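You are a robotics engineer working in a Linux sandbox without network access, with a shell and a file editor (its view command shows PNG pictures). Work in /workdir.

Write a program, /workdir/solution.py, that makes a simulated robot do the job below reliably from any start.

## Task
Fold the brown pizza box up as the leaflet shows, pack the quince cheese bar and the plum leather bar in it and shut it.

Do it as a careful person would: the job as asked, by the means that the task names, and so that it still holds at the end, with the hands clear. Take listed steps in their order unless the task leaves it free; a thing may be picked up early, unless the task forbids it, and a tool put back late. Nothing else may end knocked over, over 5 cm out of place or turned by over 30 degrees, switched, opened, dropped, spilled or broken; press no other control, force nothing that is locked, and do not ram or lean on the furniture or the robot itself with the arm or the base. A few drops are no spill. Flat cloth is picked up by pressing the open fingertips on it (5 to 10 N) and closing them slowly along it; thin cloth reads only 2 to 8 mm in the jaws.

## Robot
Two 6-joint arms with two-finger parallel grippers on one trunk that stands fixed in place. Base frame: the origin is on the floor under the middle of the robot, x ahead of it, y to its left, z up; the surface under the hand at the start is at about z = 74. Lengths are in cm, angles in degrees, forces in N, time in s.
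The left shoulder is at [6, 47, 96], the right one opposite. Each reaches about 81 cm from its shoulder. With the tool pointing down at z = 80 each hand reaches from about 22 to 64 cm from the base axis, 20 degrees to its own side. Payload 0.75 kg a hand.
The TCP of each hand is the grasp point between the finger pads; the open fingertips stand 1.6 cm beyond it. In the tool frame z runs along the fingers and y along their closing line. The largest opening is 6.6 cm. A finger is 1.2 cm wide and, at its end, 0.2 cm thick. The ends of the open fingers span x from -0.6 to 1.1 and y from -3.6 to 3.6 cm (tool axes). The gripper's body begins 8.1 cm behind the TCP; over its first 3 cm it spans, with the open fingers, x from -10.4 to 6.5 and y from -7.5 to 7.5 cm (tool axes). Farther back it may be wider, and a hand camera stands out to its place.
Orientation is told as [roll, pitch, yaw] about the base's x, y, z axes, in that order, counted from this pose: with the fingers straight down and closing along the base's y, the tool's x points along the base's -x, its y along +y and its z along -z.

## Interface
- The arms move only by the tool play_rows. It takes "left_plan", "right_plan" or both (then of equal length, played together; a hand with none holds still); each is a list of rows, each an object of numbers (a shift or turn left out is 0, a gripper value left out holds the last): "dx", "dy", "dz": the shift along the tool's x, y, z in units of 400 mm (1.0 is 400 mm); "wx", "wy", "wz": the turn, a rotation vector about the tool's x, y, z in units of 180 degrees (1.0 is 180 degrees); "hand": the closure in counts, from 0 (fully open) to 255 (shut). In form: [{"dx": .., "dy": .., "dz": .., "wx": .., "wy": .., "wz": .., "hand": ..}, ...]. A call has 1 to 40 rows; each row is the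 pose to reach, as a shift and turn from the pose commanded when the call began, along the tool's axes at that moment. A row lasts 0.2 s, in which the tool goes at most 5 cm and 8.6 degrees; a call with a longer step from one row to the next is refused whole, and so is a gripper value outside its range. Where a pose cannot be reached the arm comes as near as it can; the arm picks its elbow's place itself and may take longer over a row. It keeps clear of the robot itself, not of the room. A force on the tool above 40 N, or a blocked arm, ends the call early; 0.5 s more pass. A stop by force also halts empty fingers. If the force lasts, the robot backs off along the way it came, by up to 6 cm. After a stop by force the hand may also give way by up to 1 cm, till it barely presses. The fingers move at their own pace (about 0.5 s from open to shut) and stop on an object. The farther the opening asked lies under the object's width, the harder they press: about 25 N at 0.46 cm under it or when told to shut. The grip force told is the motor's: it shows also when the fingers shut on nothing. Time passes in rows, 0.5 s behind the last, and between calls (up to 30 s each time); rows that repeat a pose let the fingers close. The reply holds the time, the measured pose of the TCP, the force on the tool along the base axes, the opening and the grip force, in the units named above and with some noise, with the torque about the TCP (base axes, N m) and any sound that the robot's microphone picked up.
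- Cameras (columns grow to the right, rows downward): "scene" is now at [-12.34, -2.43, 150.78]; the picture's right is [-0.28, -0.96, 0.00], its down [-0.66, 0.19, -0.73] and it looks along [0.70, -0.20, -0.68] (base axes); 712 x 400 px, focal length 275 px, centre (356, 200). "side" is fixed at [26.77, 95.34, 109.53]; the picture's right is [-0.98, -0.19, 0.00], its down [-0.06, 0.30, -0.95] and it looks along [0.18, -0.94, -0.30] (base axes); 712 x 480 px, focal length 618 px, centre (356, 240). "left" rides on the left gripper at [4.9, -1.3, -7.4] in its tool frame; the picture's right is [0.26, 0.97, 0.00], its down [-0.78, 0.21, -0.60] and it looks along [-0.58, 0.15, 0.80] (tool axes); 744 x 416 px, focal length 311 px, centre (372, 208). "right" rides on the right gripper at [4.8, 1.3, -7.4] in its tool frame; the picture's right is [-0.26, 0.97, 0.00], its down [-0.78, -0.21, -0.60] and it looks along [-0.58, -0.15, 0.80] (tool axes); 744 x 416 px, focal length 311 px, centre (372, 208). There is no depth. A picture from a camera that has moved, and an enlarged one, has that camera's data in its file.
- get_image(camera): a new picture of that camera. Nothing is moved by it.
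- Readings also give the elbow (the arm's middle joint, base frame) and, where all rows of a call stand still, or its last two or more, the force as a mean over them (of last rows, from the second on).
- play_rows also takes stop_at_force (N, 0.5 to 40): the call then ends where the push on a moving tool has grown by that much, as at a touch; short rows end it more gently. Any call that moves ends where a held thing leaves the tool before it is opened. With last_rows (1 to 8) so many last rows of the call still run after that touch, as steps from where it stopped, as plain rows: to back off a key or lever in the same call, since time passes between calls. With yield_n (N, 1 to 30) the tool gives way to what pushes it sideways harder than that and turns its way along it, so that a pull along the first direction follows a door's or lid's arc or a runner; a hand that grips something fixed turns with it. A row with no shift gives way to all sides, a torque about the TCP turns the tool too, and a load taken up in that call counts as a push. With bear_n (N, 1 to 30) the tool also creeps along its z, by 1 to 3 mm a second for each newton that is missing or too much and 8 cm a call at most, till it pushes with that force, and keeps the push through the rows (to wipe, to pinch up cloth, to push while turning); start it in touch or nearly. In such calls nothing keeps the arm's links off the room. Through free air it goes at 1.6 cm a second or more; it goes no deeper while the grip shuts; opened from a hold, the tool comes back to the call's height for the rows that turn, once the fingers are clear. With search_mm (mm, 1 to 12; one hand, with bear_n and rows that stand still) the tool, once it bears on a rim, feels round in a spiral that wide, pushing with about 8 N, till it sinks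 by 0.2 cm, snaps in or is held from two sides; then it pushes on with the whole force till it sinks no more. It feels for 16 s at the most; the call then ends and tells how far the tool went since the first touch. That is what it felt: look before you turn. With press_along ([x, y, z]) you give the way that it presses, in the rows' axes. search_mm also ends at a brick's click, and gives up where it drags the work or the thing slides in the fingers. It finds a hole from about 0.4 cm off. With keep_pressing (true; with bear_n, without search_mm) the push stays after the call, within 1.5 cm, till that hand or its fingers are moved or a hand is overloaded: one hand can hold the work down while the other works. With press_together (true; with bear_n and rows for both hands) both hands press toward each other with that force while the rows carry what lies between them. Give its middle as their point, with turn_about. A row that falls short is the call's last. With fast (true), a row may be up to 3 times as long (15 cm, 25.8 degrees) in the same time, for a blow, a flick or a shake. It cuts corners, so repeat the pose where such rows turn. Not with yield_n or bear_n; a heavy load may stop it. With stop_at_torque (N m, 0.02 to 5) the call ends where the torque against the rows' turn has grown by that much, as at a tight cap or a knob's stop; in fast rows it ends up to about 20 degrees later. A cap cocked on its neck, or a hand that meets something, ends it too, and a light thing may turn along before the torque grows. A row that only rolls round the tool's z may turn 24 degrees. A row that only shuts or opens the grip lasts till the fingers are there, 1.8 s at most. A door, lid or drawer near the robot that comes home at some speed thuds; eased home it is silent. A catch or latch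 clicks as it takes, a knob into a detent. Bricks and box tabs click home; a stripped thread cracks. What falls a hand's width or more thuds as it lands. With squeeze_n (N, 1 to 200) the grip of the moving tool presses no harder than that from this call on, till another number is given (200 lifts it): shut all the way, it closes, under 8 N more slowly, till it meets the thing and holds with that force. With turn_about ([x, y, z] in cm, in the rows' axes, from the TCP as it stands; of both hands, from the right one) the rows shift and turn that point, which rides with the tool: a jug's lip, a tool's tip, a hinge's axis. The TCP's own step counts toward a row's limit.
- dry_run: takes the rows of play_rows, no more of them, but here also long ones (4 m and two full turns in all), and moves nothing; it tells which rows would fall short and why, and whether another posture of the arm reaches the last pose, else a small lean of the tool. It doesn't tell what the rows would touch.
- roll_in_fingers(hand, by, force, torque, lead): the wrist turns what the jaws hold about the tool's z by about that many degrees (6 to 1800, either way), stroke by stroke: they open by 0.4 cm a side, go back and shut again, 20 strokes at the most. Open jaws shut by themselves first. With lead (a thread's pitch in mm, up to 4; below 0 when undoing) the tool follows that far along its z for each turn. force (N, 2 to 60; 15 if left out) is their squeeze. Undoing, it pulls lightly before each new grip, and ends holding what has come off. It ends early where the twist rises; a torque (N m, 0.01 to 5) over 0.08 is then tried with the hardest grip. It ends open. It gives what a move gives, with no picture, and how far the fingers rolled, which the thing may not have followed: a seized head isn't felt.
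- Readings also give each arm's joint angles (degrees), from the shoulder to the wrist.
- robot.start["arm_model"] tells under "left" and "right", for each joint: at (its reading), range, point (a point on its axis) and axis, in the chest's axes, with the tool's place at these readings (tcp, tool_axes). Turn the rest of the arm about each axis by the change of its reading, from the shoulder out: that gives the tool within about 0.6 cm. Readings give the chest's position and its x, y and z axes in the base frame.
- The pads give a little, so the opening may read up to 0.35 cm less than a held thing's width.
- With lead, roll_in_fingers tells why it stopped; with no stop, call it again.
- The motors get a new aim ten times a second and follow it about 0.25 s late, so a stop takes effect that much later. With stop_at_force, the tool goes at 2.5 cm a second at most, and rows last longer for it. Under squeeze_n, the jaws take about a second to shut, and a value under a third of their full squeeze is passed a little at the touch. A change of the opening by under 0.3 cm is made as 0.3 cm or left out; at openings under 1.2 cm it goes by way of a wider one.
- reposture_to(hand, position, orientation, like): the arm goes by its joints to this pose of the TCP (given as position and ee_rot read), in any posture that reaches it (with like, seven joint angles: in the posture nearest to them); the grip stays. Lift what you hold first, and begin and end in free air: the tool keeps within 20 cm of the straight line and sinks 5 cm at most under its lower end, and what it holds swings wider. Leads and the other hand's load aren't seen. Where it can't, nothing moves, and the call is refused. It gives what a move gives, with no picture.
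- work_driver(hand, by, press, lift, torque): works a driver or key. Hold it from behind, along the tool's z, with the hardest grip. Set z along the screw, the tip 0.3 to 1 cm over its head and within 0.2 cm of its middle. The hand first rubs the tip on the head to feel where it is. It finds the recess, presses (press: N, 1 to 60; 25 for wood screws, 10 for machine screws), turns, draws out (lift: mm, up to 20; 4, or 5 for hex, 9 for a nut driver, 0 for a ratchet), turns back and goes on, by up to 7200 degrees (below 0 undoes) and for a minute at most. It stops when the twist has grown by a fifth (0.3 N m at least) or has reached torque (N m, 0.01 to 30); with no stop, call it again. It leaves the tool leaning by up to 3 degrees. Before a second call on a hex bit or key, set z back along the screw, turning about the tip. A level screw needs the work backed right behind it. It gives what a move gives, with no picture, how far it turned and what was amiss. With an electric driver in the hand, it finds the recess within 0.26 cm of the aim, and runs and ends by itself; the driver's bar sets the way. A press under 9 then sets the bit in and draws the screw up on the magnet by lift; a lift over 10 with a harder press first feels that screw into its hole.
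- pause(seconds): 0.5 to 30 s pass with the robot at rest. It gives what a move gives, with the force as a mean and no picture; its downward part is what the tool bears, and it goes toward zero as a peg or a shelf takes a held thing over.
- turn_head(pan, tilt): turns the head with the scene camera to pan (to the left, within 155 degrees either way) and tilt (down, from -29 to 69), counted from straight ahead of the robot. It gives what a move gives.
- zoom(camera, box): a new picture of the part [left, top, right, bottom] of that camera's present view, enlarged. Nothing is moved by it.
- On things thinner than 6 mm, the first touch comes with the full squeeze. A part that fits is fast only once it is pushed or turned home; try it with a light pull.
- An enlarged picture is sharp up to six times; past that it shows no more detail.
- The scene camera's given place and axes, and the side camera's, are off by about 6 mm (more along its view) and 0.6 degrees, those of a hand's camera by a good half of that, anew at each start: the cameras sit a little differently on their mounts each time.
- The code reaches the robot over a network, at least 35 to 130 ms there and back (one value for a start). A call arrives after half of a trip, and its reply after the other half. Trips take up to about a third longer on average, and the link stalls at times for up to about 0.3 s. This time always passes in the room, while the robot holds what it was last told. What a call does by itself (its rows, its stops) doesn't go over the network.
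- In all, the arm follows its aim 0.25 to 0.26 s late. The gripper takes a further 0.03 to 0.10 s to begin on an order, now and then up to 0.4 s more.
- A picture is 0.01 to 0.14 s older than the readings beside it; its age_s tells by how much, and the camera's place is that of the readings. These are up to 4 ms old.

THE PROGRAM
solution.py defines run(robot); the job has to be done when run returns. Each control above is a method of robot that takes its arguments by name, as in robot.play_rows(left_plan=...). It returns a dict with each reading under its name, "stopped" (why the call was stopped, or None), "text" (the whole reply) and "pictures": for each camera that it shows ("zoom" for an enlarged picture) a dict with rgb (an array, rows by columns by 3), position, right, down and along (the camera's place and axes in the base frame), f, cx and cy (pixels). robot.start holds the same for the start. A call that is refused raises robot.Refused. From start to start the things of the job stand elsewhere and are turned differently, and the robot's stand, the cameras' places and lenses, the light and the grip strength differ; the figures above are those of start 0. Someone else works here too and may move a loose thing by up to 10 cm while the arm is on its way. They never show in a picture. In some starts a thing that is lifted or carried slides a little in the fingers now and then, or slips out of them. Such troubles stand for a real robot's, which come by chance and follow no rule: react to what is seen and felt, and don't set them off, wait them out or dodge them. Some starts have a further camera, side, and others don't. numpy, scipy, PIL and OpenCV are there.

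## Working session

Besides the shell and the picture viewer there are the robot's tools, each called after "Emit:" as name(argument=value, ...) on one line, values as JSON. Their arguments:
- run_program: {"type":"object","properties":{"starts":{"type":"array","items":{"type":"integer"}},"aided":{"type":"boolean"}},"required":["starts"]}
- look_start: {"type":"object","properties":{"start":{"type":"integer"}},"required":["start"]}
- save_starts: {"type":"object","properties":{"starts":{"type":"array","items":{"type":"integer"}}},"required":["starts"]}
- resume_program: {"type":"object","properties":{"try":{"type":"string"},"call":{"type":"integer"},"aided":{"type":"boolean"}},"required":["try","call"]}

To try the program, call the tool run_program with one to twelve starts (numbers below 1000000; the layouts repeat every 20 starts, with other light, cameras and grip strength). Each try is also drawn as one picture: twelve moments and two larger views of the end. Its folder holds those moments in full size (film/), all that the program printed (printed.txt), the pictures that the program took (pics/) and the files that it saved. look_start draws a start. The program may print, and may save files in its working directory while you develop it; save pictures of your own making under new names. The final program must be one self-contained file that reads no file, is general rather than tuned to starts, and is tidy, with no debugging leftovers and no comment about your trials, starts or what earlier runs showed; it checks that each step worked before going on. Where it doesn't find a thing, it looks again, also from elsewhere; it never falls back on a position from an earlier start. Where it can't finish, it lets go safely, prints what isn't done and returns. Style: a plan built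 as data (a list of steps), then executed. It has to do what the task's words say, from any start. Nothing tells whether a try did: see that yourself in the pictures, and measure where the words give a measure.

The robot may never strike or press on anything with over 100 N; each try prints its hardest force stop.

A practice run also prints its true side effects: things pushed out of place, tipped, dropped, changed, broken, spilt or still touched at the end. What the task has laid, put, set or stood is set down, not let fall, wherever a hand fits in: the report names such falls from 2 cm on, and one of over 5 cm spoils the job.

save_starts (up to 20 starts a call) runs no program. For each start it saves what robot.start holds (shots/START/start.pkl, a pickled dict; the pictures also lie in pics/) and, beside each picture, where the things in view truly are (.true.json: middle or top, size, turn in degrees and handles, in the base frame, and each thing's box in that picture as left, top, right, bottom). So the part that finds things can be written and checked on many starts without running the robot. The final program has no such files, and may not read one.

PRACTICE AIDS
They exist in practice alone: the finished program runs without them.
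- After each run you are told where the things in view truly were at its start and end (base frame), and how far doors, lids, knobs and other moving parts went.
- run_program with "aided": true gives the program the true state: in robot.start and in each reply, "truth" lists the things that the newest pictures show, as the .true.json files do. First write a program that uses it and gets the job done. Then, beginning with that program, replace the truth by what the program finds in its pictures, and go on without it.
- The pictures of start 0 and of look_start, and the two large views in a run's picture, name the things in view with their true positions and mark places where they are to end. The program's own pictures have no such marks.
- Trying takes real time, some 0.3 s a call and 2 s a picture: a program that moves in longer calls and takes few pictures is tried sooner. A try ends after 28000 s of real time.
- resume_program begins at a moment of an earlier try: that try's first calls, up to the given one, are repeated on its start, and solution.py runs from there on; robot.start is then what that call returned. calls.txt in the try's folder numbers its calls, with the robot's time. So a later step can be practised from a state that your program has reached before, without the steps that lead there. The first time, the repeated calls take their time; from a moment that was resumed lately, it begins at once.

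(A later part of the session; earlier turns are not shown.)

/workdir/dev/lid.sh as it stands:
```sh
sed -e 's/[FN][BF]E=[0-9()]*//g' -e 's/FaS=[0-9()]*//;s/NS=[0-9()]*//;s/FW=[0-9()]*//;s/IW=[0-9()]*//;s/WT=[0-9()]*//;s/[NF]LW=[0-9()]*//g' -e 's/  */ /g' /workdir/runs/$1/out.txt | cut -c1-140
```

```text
truly, at the start (base frame, cm): brown pizza box middle [43.6, 7.5, 74.1], turned -14.0 degrees; quince cheese bar middle [50.6, -26.1, 74.8], turned 36.0 degrees; brown pizza box inside top [43.6, 7.6, 74.3], turned -14.0 degrees; plum leather bar middle [61.8, -9.4, 74.8], turned 165.0 degrees; brown pizza box left side middle [32.8, 10.1, 74.1], turned to -0.0 degrees (shut 90.0, open 0.0); brown pizza box left front ear middle [30.1, -0.8, 74.1], turned to -0.0 degrees (shut 90.0, open 0.0); brown pizza box inner wall middle [39.2, -10.0, 74.1], turned to -0.0 degrees (shut 90.0, open 0.0); brown pizza box left back ear middle [35.5, 21.1, 74.1], turned to 0.0 degrees (shut 90.0, open 0.0); brown pizza box wall top middle [40.0, -6.9, 74.1], turned to -0.0 degrees (shut 90.0, open 0.0); brown pizza box front wall middle [40.8, -3.8, 74.1], turned to -0.0 degrees (shut 90.0, open 0.0); brown pizza box back wall middle [46.3, 18.7, 74.1], turned to -0.0 degrees (shut 90.0, open 0.0); brown pizza box right side middle [54.3, 4.8, 74.1], turned to -0.0 degrees (shut 90.0, open 0.0); brown pizza box right front ear middle [51.6, -6.1, 74.1], turned to -0.0 degrees (shut 90.0, open 0.0); brown pizza box right back ear middle [57.0, 15.7, 74.1], turned to 0.0 degrees (shut 90.0, open 0.0); brown pizza box left lid wing middle [39.4, 32.2, 74.1], turned to 0.0 degrees (shut 90.0, open 0.0); brown pizza box lid middle [49.0, 29.4, 74.1], turned to 0.0 degrees (shut 90.0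, open 0.0)
truly, at the end (base frame, cm): brown pizza box middle [36.6, -12.6, 74.1], turned 5.0 degrees; quince cheese bar middle [39.6, -11.8, 75.1], turned -173.0 degrees; brown pizza box inside top [36.6, -12.4, 74.3], turned 5.0 degrees; plum leather bar middle [33.9, -12.2, 75.1], turned -173.0 degrees; brown pizza box wall top middle [37.3, -20.9, 80.0], turned to 84.4 degrees (shut 90.0, open 0.0); brown pizza box left front ear middle [32.0, -21.3, 77.1], turned to 89.6 degrees (shut 90.0, open 0.0); brown pizza box front wall middle [37.3, -21.2, 77.1], turned to 89.5 degrees (shut 90.0, open 0.0); brown pizza box lid flap middle [37.2, -20.1, 77.6], turned to 88.4 degrees (shut 90.0, open 0.0); brown pizza box inner wall middle [37.2, -20.5, 77.2], turned to 94.9 degrees (shut 90.0, open 0.0); brown pizza box right front ear middle [42.5, -20.5, 77.1], turned to 89.6 degrees (shut 90.0, open 0.0); brown pizza box lid middle [36.5, -11.9, 80.0], turned to 91.5 degrees (shut 90.0, open 0.0); brown pizza box left lid wing middle [28.9, -12.9, 77.7], turned to 91.8 degrees (shut 90.0, open 0.0); brown pizza box left side middle [28.4, -13.3, 77.1], turned to 89.2 degrees (shut 90.0, open 0.0); brown pizza box right lid wing middle [44.3, -11.6, 77.7], turned to 88.1 degrees (shut 90.0, open 0.0); brown pizza box right side middle [44.7, -11.9, 77.1], turned to 89.2 degrees (shut 90.0, open 0.0); brown pizza box left back ear middle [30.6, -4.8, 77.1], turned to 90.3 degrees (shut 90.0, open 0.0)
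truly, parts that move: brown pizza box left side turns from 90 (shut) to 0 (open) degrees: -0 at the start, -0 to 149.9 on the way, 89.2 at the end; brown pizza box left front ear turns from 90 (shut) to 0 (open) degrees: -0 at the start, -29.7 to 172 on the way, 89.6 at the end; brown pizza box inner wall turns from 90 (shut) to 0 (open) degrees: -0 at the start, -0 to 101.3 on the way, 94.9 at the end; brown pizza box left back ear turns from 90 (shut) to 0 (open) degrees: 0 at the start, -29.8 to 172 on the way, 90.3 at the end; brown pizza box wall top turns from 90 (shut) to 0 (open) degrees: -0 at the start, -0.3 to 97 on the way, 84.4 at the end; brown pizza box front wall turns from 90 (shut) to 0 (open) degrees: -0 at the start, -1.1 to 90.5 on the way, 89.5 at the end; brown pizza box back wall turns from 90 (shut) to 0 (open) degrees: -0 at the start, -2.6 to 90.4 on the way, 88.3 at the end; brown pizza box right side turns from 90 (shut) to 0 (open) degrees: -0 at the start, -0 to 152 on the way, 89.2 at the end
[735] The box is folded, packed and shut.

start 67: the program ran to its end; ended at 1110 s after 564 calls; force stops 0; side effects: none; picture: runs/092_start67/film.png
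truly, at the start (base frame, cm): brown pizza box middle [40.4, -0.6, 74.1], turned -13.0 degrees; quince cheese bar middle [22.9, -22.2, 74.8], turned 150.0 degrees; brown pizza box inside top [40.5, -0.4, 74.3], turned -13.0 degrees; plum leather bar middle [46.5, -25.1, 74.8], turned -68.0 degrees; brown pizza box inner wall middle [36.5, -18.2, 74.1], turned to -0.0 degrees (shut 90.0, open 0.0); brown pizza box wall top middle [37.2, -15.0, 74.1], turned to -0.0 degrees (shut 90.0, open 0.0); brown pizza box front wall middle [37.9, -11.9, 74.1], turned to -0.0 degrees (shut 90.0, open 0.0); brown pizza box left front ear middle [27.2, -9.1, 74.1], turned to -0.0 degrees (shut 90.0, open 0.0); brown pizza box right front ear middle [48.7, -14.0, 74.1], turned to -0.0 degrees (shut 90.0, open 0.0); brown pizza box left side middle [29.6, 1.8, 74.1], turned to -0.0 degrees (shut 90.0, open 0.0); brown pizza box left back ear middle [32.1, 12.8, 74.1], turned to 0.0 degrees (shut 90.0, open 0.0); brown pizza box back wall middle [43.0, 10.7, 74.1], turned to -0.0 degrees (shut 90.0, open 0.0); brown pizza box left lid wing middle [35.8, 24.0, 74.1], turned to 0.0 degrees (shut 90.0, open 0.0); brown pizza box right side middle [51.2, -3.0, 74.1], turned to -0.0 degrees (shut 90.0, open 0.0); brown pizza box lid middle [45.4, 21.5, 74.1], turned to 0.0 degrees (shut 90.0, open 0.0); brown pizza box right back ear middle [53.7, 7.9, 74.1], turned to 0.0 degrees (shut 90.0, open 0.0)
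truly, at the end (base frame, cm): brown pizza box middle [35.8, -12.2, 74.1], turned 4.0 degrees; quince cheese bar middle [39.2, -11.9, 75.1], turned 3.0 degrees; brown pizza box inside top [35.8, -12.0, 74.3], turned 4.0 degrees; plum leather bar middle [33.0, -11.7, 75.1], turned -176.0 degrees; brown pizza box wall top middle [36.4, -20.5, 80.0], turned to 81.8 degrees (shut 90.0, open 0.0); brown pizza box left front ear middle [31.2, -20.9, 77.1], turned to 89.6 degrees (shut 90.0, open 0.0); brown pizza box front wall middle [36.5, -20.9, 77.1], turned to 89.6 degrees (shut 90.0, open 0.0); brown pizza box lid flap middle [36.4, -19.7, 77.6], turned to 88.4 degrees (shut 90.0, open 0.0); brown pizza box inner wall middle [36.4, -20.2, 77.2], turned to 97.4 degrees (shut 90.0, open 0.0); brown pizza box right front ear middle [41.7, -20.2, 77.1], turned to 89.6 degrees (shut 90.0, open 0.0); brown pizza box lid middle [35.8, -11.5, 80.0], turned to 91.4 degrees (shut 90.0, open 0.0); brown pizza box left lid wing middle [28.3, -12.4, 77.7], turned to 94.2 degrees (shut 90.0, open 0.0); brown pizza box left side middle [27.7, -12.8, 77.1], turned to 89.2 degrees (shut 90.0, open 0.0); brown pizza box right lid wing middle [43.4, -11.4, 77.7], turned to 93.3 degrees (shut 90.0, open 0.0); brown pizza box right side middle [44.0, -11.6, 77.1], turned to 89.2 degrees (shut 90.0, open 0.0); brown pizza box left back ear middle [30.0, -4.3, 77.1], turned to 90.2 degrees (shut 90.0, open 0.0)
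truly, parts that move: brown pizza box inner wall turns from 90 (shut) to 0 (open) degrees: -0 at the start, -0 to 107.5 on the way, 97.4 at the end; brown pizza box wall top turns from 90 (shut) to 0 (open) degrees: -0 at the start, -0.3 to 97 on the way, 81.8 at the end; brown pizza box front wall turns from 90 (shut) to 0 (open) degrees: -0 at the start, -1.7 to 90.4 on the way, 89.6 at the end; brown pizza box left front ear turns from 90 (shut) to 0 (open) degrees: -0 at the start, -30.3 to 172 on the way, 89.6 at the end; brown pizza box right front ear turns from 90 (shut) to 0 (open) degrees: -0 at the start, -34.9 to 172 on the way, 89.6 at the end; brown pizza box left side turns from 90 (shut) to 0 (open) degrees: -0 at the start, -0 to 150.1 on the way, 89.2 at the end; brown pizza box left back ear turns from 90 (shut) to 0 (open) degrees: 0 at the start, -30.5 to 172 on the way, 90.2 at the end; brown pizza box back wall turns from 90 (shut) to 0 (open) degrees: -0 at the start, -2.4 to 90.5 on the way, 88.2 at the end
[74] Could not move the bars out of the way at this go: a hand fell short of its place
[564] The box is folded, packed and shut.

start 76: the program ran to its end; ended at 1260 s after 659 calls; force stops 1, the hardest at 40 N; side effects: none; picture: runs/092_start76/film.png
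truly, at the start (base frame, cm): brown pizza box middle [32.2, 7.8, 74.1], turned 18.0 degrees; quince cheese bar middle [57.9, -11.2, 74.8], turned -58.0 degrees; brown pizza box inside top [32.1, 8.0, 74.3], turned 18.0 degrees; plum leather bar middle [41.0, -17.9, 74.8], turned -20.0 degrees; brown pizza box right back ear middle [39.2, 21.9, 74.1], turned to 0.0 degrees (shut 90.0, open 0.0); brown pizza box right side middle [42.7, 11.2, 74.1], turned to -0.0 degrees (shut 90.0, open 0.0); brown pizza box back wall middle [28.6, 18.8, 74.1], turned to -0.0 degrees (shut 90.0, open 0.0); brown pizza box right lid wing middle [34.6, 32.7, 74.1], turned to 0.0 degrees (shut 90.0, open 0.0); brown pizza box lid middle [25.2, 29.3, 74.1], turned to 0.0 degrees (shut 90.0, open 0.0); brown pizza box right front ear middle [46.2, 0.5, 74.1], turned to -0.0 degrees (shut 90.0, open 0.0); brown pizza box left back ear middle [18.2, 15.1, 74.1], turned to 0.0 degrees (shut 90.0, open 0.0); brown pizza box left side middle [21.6, 4.4, 74.1], turned to -0.0 degrees (shut 90.0, open 0.0); brown pizza box front wall middle [35.7, -3.2, 74.1], turned to -0.0 degrees (shut 90.0, open 0.0); brown pizza box wall top middle [36.7, -6.3, 74.1], turned to -0.0 degrees (shut 90.0, open 0.0); brown pizza box left lid wing middle [15.7, 26.6, 74.1], turned to 0.0 degrees (shut 90.0, open 0.0); brown pizza box inner wall middle [37.7, -9.4, 74.1], turned to -0.0 degrees (shut 90.0, open 0.0)
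truly, at the end (base frame, cm): brown pizza box middle [35.3, -13.1, 74.1], turned 3.0 degrees; quince cheese bar middle [38.3, -13.2, 75.1], turned 4.0 degrees; brown pizza box inside top [35.3, -12.9, 74.3], turned 3.0 degrees; plum leather bar middle [32.5, -13.2, 75.1], turned 3.0 degrees; brown pizza box wall top middle [35.8, -21.4, 80.0], turned to 82.7 degrees (shut 90.0, open 0.0); brown pizza box left front ear middle [30.6, -21.7, 77.1], turned to 89.6 degrees (shut 90.0, open 0.0); brown pizza box front wall middle [35.8, -21.8, 77.1], turned to 89.6 degrees (shut 90.0, open 0.0); brown pizza box inner wall middle [35.8, -21.1, 77.2], turned to 96.6 degrees (shut 90.0, open 0.0); brown pizza box lid flap middle [35.8, -20.6, 77.5], turned to 88.3 degrees (shut 90.0, open 0.0); brown pizza box right front ear middle [41.1, -21.1, 77.1], turned to 89.6 degrees (shut 90.0, open 0.0); brown pizza box lid middle [35.3, -12.5, 80.0], turned to 91.6 degrees (shut 90.0, open 0.0); brown pizza box left lid wing middle [27.9, -13.2, 77.7], turned to 96.5 degrees (shut 90.0, open 0.0); brown pizza box left side middle [27.2, -13.6, 77.1], turned to 89.2 degrees (shut 90.0, open 0.0); brown pizza box right lid wing middle [42.8, -12.4, 77.7], turned to 94.0 degrees (shut 90.0, open 0.0); brown pizza box right side middle [43.5, -12.6, 77.1], turned to 89.2 degrees (shut 90.0, open 0.0); brown pizza box left back ear middle [29.6, -5.1, 77.1], turned to 90.4 degrees (shut 90.0, open 0.0)
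truly, parts that move: brown pizza box right back ear turns from 90 (shut) to 0 (open) degrees: 0 at the start, -41.5 to 172 on the way, 90.8 at the end; brown pizza box right side turns from 90 (shut) to 0 (open) degrees: -0 at the start, -0 to 152.7 on the way, 89.2 at the end; brown pizza box back wall turns from 90 (shut) to 0 (open) degrees: -0 at the start, -2.7 to 90.5 on the way, 88.4 at the end; brown pizza box right lid wing turns from 90 (shut) to 0 (open) degrees: 0 at the start, 0 to 172 on the way, 94 at the end; brown pizza box lid turns from 90 (shut) to 0 (open) degrees: 0 at the start, -1.6 to 91.6 on the way, 91.6 at the end; brown pizza box right front ear turns from 90 (shut) to 0 (open) degrees: -0 at the start, -41.2 to 172 on the way, 89.6 at the end; brown pizza box left back ear turns from 90 (shut) to 0 (open) degrees: 0 at the start, -28.1 to 172 on the way, 90.4 at the end; brown pizza box left side turns from 90 (shut) to 0 (open) degrees: -0 at the start, -0 to 149.5 on the way, 89.2 at the end
[263] Could not fold the near side up at this go: stopped (right hand): the held thing left the tool; the commanded pose is now the meas
[659] The box is folded, packed and shut.

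start 77: the program ran to its end; ended at 1191 s after 626 calls; force stops 1, the hardest at 40 N; side effects: none; picture: runs/092_start77/film.png
truly, at the start (base frame, cm): brown pizza box middle [30.2, 8.2, 74.1], turned 9.0 degrees; quince cheese bar middle [28.9, -15.8, 74.8], turned -88.0 degrees; brown pizza box inside top [30.2, 8.4, 74.3], turned 9.0 degrees; plum leather bar middle [44.4, -15.1, 74.8], turned 90.0 degrees; brown pizza box right side middle [41.1, 10.0, 74.1], turned to -0.0 degrees (shut 90.0, open 0.0); brown pizza box back wall middle [28.3, 19.6, 74.1], turned to -0.0 degrees (shut 90.0, open 0.0); brown pizza box right back ear middle [39.3, 21.1, 74.1], turned to 0.0 degrees (shut 90.0, open 0.0); brown pizza box inner wall middle [33.1, -9.6, 74.1], turned to -0.0 degrees (shut 90.0, open 0.0); brown pizza box wall top middle [32.6, -6.4, 74.1], turned to -0.0 degrees (shut 90.0, open 0.0); brown pizza box front wall middle [32.0, -3.2, 74.1], turned to -0.0 degrees (shut 90.0, open 0.0); brown pizza box left side middle [19.3, 6.4, 74.1], turned to -0.0 degrees (shut 90.0, open 0.0); brown pizza box right front ear middle [42.9, -1.1, 74.1], turned to -0.0 degrees (shut 90.0, open 0.0); brown pizza box left back ear middle [17.5, 17.6, 74.1], turned to 0.0 degrees (shut 90.0, open 0.0); brown pizza box left front ear middle [21.1, -4.7, 74.1], turned to -0.0 degrees (shut 90.0, open 0.0); brown pizza box lid middle [26.6, 30.5, 74.1], turned to 0.0 degrees (shut 90.0, open 0.0); brown pizza box right lid wing middle [36.3, 32.5, 74.1], turned to 0.0 degrees (shut 90.0, open 0.0)
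truly, at the end (base frame, cm): brown pizza box middle [35.5, -12.7, 74.1], turned 3.0 degrees; quince cheese bar middle [38.7, -12.3, 75.1], turned 6.0 degrees; brown pizza box inside top [35.5, -12.5, 74.3], turned 3.0 degrees; plum leather bar middle [32.7, -12.6, 75.1], turned 4.0 degrees; brown pizza box wall top middle [36.0, -21.0, 80.0], turned to 83.4 degrees (shut 90.0, open 0.0); brown pizza box left front ear middle [30.7, -21.3, 77.1], turned to 89.6 degrees (shut 90.0, open 0.0); brown pizza box front wall middle [36.0, -21.3, 77.1], turned to 89.6 degrees (shut 90.0, open 0.0); brown pizza box lid flap middle [35.9, -20.2, 77.6], turned to 87.9 degrees (shut 90.0, open 0.0); brown pizza box inner wall middle [35.9, -20.6, 77.2], turned to 95.9 degrees (shut 90.0, open 0.0); brown pizza box right front ear middle [41.2, -20.7, 77.1], turned to 89.6 degrees (shut 90.0, open 0.0); brown pizza box lid middle [35.4, -12.0, 80.0], turned to 91.9 degrees (shut 90.0, open 0.0); brown pizza box left lid wing middle [27.9, -12.8, 77.7], turned to 92.4 degrees (shut 90.0, open 0.0); brown pizza box left side middle [27.3, -13.2, 77.1], turned to 89.3 degrees (shut 90.0, open 0.0); brown pizza box right lid wing middle [43.0, -11.9, 77.7], turned to 94.2 degrees (shut 90.0, open 0.0); pizza box leaflet middle [63.3, 35.4, 87.3], turned -74.0 degrees; brown pizza box right side middle [43.6, -12.2, 77.1], turned to 89.3 degrees (shut 90.0, open 0.0)
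truly, parts that move: brown pizza box right side turns from 90 (shut) to 0 (open) degrees: -0 at the start, -0 to 153.1 on the way, 89.3 at the end; brown pizza box back wall turns from 90 (shut) to 0 (open) degrees: -0 at the start, -2.5 to 90.4 on the way, 87.8 at the end; brown pizza box right back ear turns from 90 (shut) to 0 (open) degrees: 0 at the start, -41.9 to 172 on the way, 91.1 at the end; brown pizza box inner wall turns from 90 (shut) to 0 (open) degrees: -0 at the start, -0 to 108.9 on the way, 95.9 at the end; brown pizza box wall top turns from 90 (shut) to 0 (open) degrees: -0 at the start, -0.3 to 97.1 on the way, 83.4 at the end; brown pizza box front wall turns from 90 (shut) to 0 (open) degrees: -0 at the start, -1.9 to 90.4 on the way, 89.6 at the end; brown pizza box left side turns from 90 (shut) to 0 (open) degrees: -0 at the start, -0 to 150.5 on the way, 89.3 at the end; brown pizza box right front ear turns from 90 (shut) to 0 (open) degrees: -0 at the start, -41.6 to 172 on the way, 89.6 at the end
[129] Could not fold the far side up at this go: stopped (left hand): the held thing left the tool; the commanded pose is now the measur
[626] The box is folded, packed and shut.
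```

```bash
cd /workdir; for s in 70 78 79 60 77; do echo "--- $s"; sh dev/lid.sh 092_start$s | cut -c1-170 | grep -E " (in|shut|lid [0-9]+) |ALL DONE"; done; grep -n "def on_lid" -A 32 dev/job.py; ls runs/092_start78/film | head -20; ls tmp | grep -i leaf
```

```text
--- 70
== [282] turn the back ears in t=488 | -16 -16 -12 -12 @39.3,-5.1 7 t0
== [318] turn the back ears in t=561 | -16 -12 @35.7,0.5 1 t0
== [359] turn the front ears in t=641 | -16 -12 @35.6,0.7 1 t0
== [383] turn the front ears in t=695 | @35.6,0.7 1 t0
 [423] TEXT stopped in row 3 (right hand): the held thing left
== [613] shut the lid t=1149 | BW=10 LF=70 @34.9,-12.5 3 t0
 [632] in l:e 0.2,0.1,0.3 F -7,15,6 o0.0 r:e 0.3,-0.2,0.0 F 2,-2,5 o0.0 | BW=87 L=78 LF=104 @35.1,-12.4 3 t0
 [634] shut l:e 0.1,-0.1,0.5 F -4,6,5 o0.0 | BW=88 L=90 LF=90 @35.1,-12.4 3 t0
 [636] lid 90 l:e -0.0,-0.0,0.1 F 10,-17,-7 o0.0 | BW=88 L=90 LF=89 @35.1,-12.4 3 t0
--- 78
== [303] turn the back ears in t=554 | -15 -15 -15 -15 @40.4,-3.5 8 t0
== [339] turn the back ears in t=630 | -15 -15 @36.2,0.6 2 t0
== [379] turn the front ears in t=708 | -15 -15 @36.5,1.3 1 t0
== [403] turn the front ears in t=765 | @36.5,1.3 1 t0
 [442] TEXT stopped in row 2 (right hand): the held thing left
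== [628] shut the lid t=1192 | BW=10 LF=73 @35.2,-13.1 5 t0
 [646] in l:e 0.1,0.1,-0.1 F -8,14,5 o0.0 r:e 0.4,-0.3,0.2 F 3,-2,6 o0.0 | BW=87 L=80 LF=100 @35.5,-13.1 4 t0
 [648] shut l:e 0.2,-0.1,0.2 F -6,11,6 o0.0 | BW=89 L=90 LF=90 @35.5,-13.1 4 t0
 [650] lid 94 l:e -0.0,-0.1,-0.3 F 10,-18,-7 o0.0 | BW=88 L=89 LF=90 @35.5,-13.1 4 t0
--- 79
 [78] TEXT stopped in row 5 (right hand): the held thing left
 [291] TEXT stopped in row 32 (right hand): the held thing lef
== [329] turn the back ears in t=577 | -22 -22 -12 -12 @40.3,-2.8 8 t0
== [366] turn the back ears in t=654 | -22 -12 @36.0,1.2 2 t0
== [402] turn the front ears in t=732 | -22 -12 @35.9,1.1 2 t0
== [427] turn the front ears in t=789 | @35.8,1.3 2 t0
 [550] TEXT stopped in row 8 (left hand): the force on the tool passed its limit at 40 N (the readings are from 
 [660] TEXT stopped in row 5 (right hand): the held thing left
== [700] shut the lid t=1313 | BW=6 LF=74 @35.4,-11.9 7 t0
 [718] in l:e 0.1,0.1,0.2 F -8,12,4 o0.0 r:e 0.4,-0.3,0.1 F 0,-2,5 o0.0 | BW=87 L=79 LF=105 @35.9,-12.6 6 t0
 [720] shut l:e 0.1,-0.1,0.3 F -8,14,6 o0.0 | BW=89 L=91 LF=89 @35.9,-12.6 6 t0
 [722] lid 90 l:e -0.0,-0.0,0.0 F 11,-19,-7 o0.0 | BW=88 L=91 LF=89 @35.9,-12.6 6 t0
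--- 60
 [106] TEXT stopped in row 10 (left hand): the held thing left
== [291] turn the back ears in t=530 | -15 -14 -22 -22 @39.1,-4.2 8 t0
== [326] turn the back ears in t=605 | -14 -22 @35.9,0.3 1 t0
== [367] turn the front ears in t=689 | -14 -22 @36.0,0.7 0 t0
== [389] turn the front ears in t=743 | @36.1,0.6 0 t0
== [578] shut the lid t=1136 | BW=10 LF=74 @34.4,-12.7 4 t0
 [596] in l:e 0.1,0.0,0.0 F -8,14,5 o0.0 r:e 0.2,-0.3,0.1 F 2,-1,5 o0.0 | BW=87 L=79 LF=108 @34.5,-12.6 4 t0
 [598] shut l:e 0.1,-0.0,0.1 F -6,10,6 o0.0 | BW=88 L=91 LF=89 @34.5,-12.6 4 t0
 [600] lid 94 l:e -0.1,0.0,-0.3 F 7,-13,-7 o0.0 | BW=88 L=92 LF=88 @34.5,-12.6 4 t0
--- 77
 [127] TEXT stopped in row 2 (left hand): the force on the tool passed its limit at 40 N (the readings are from 
== [296] turn the back ears in t=512 | -21 -21 -16 -16 @39.7,-3.8 7 t0
== [331] turn the back ears in t=587 | -21 -16 @35.6,0.1 1 t0
== [370] turn the front ears in t=666 | -21 -16 @35.8,0.7 0 t0
== [393] turn the front ears in t=721 | @35.8,0.7 0 t0
== [601] shut the lid t=1139 | BW=9 LF=75 @35.2,-12.7 4 t0
 [620] in l:e 0.2,-0.0,-0.0 F -11,16,4 o0.0 r:e 0.3,-0.3,0.1 F 1,-3,4 o0.0 | BW=87 L=80 LF=106 @35.5,-12.7 3 t0
 [622] shut l:e 0.3,-0.1,0.1 F -10,16,5 o0.0 | BW=88 L=92 LF=88 @35.5,-12.7 3 t0
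 [624] lid 94 l:e 0.0,-0.1,0.1 F 12,-19,-8 o0.0 | BW=88 L=92 LF=88 @35.5,-12.7 3 t0
867:    def on_lid(self, wall, lid, far):
868-        """The left fingertips' pose against the lid's outer face, far from its crease."""
869-        tip = self.at(0, END_AT, CARD / 2) + WALL * self.heading(wall) + far * self.heading(wall + lid) + 0.5 * self.heading(wall + lid - 90)
870-        return tip, lean(self.pose[2] - 90, 45, 180), SHUT
871-
872-    def on_flap(self, lid, flap, back=0.0):
873-        """The right fingertips' pose against the flap's outer face."""
874-        tip = self.at(0, END_AT, CARD / 2 + WALL) + 16.17 * self.heading(90 + lid) + 2.8 * self.heading(90 + lid + flap)
875-        return tip + 0.3 * self.heading(lid + flap) + self.way(0, -back, back / 3), lean(self.pose[2] + 90, 50), SHUT
876-
877-    def heading(self, angle):
878-        return self.way(0, cosd(angle), sind(angle))
879-
880-    def behind_lid(self, wall, lid, far):
881-        tip, axes, _ = self.on_lid(wall, lid, far)
882-        self.travel(clear=13, left=(tip + self.way(0, 6), axes, SHUT))
883-
884-    def draw_back(self):
885-        self.hands.move("right", (self.at(0, -16, 9), lean(self.pose[2] + 90, 30), SHUT))
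886-
887-    def tip_flat_lid(self):
888-        """With the box held by its front wall, the left fingertips push the lid upright and then over the box."""
889-        h = self.hands
890-        self.bring("lid")
891-        self.take_front()
892-        h.move("right", self.on_front(force=6))
893-        wall, lid = np.clip(self.angles["back wall"] - 5, 5, 45), max(0.0, self.angles["lid"])
894-        self.expect({"back wall": 50, "lid": 0})
895-        self.behind_lid(wall, lid, 14)
896-        h.move("left", *[self.on_lid(a, lid, 14) for a in np.arange(wall, 90, 4)], *[self.on_lid(90, lid + a, 14) for a in (0, 4, 8, 12)], pace=1.5)
897-        show(h, "up", "left")
898-        self.leave_front(4.6)
899-        self.draw_back()
00_0s.png
01_35s.png
02_77s.png
03_123s.png
04_208s.png
05_323s.png
06_516s.png
07_644s.png
08_788s.png
09_948s.png
10_1139s.png
11_1243s.png
```

```bash
cd /workdir; ls runs/092_start78/pics | head -8; ls tmp | head -80 | tr '\n' ' '
```

```text
000_left.json
000_left.png
000_right.json
000_right.png
000_scene.json
000_scene.png
000_side.json
000_side.png
```

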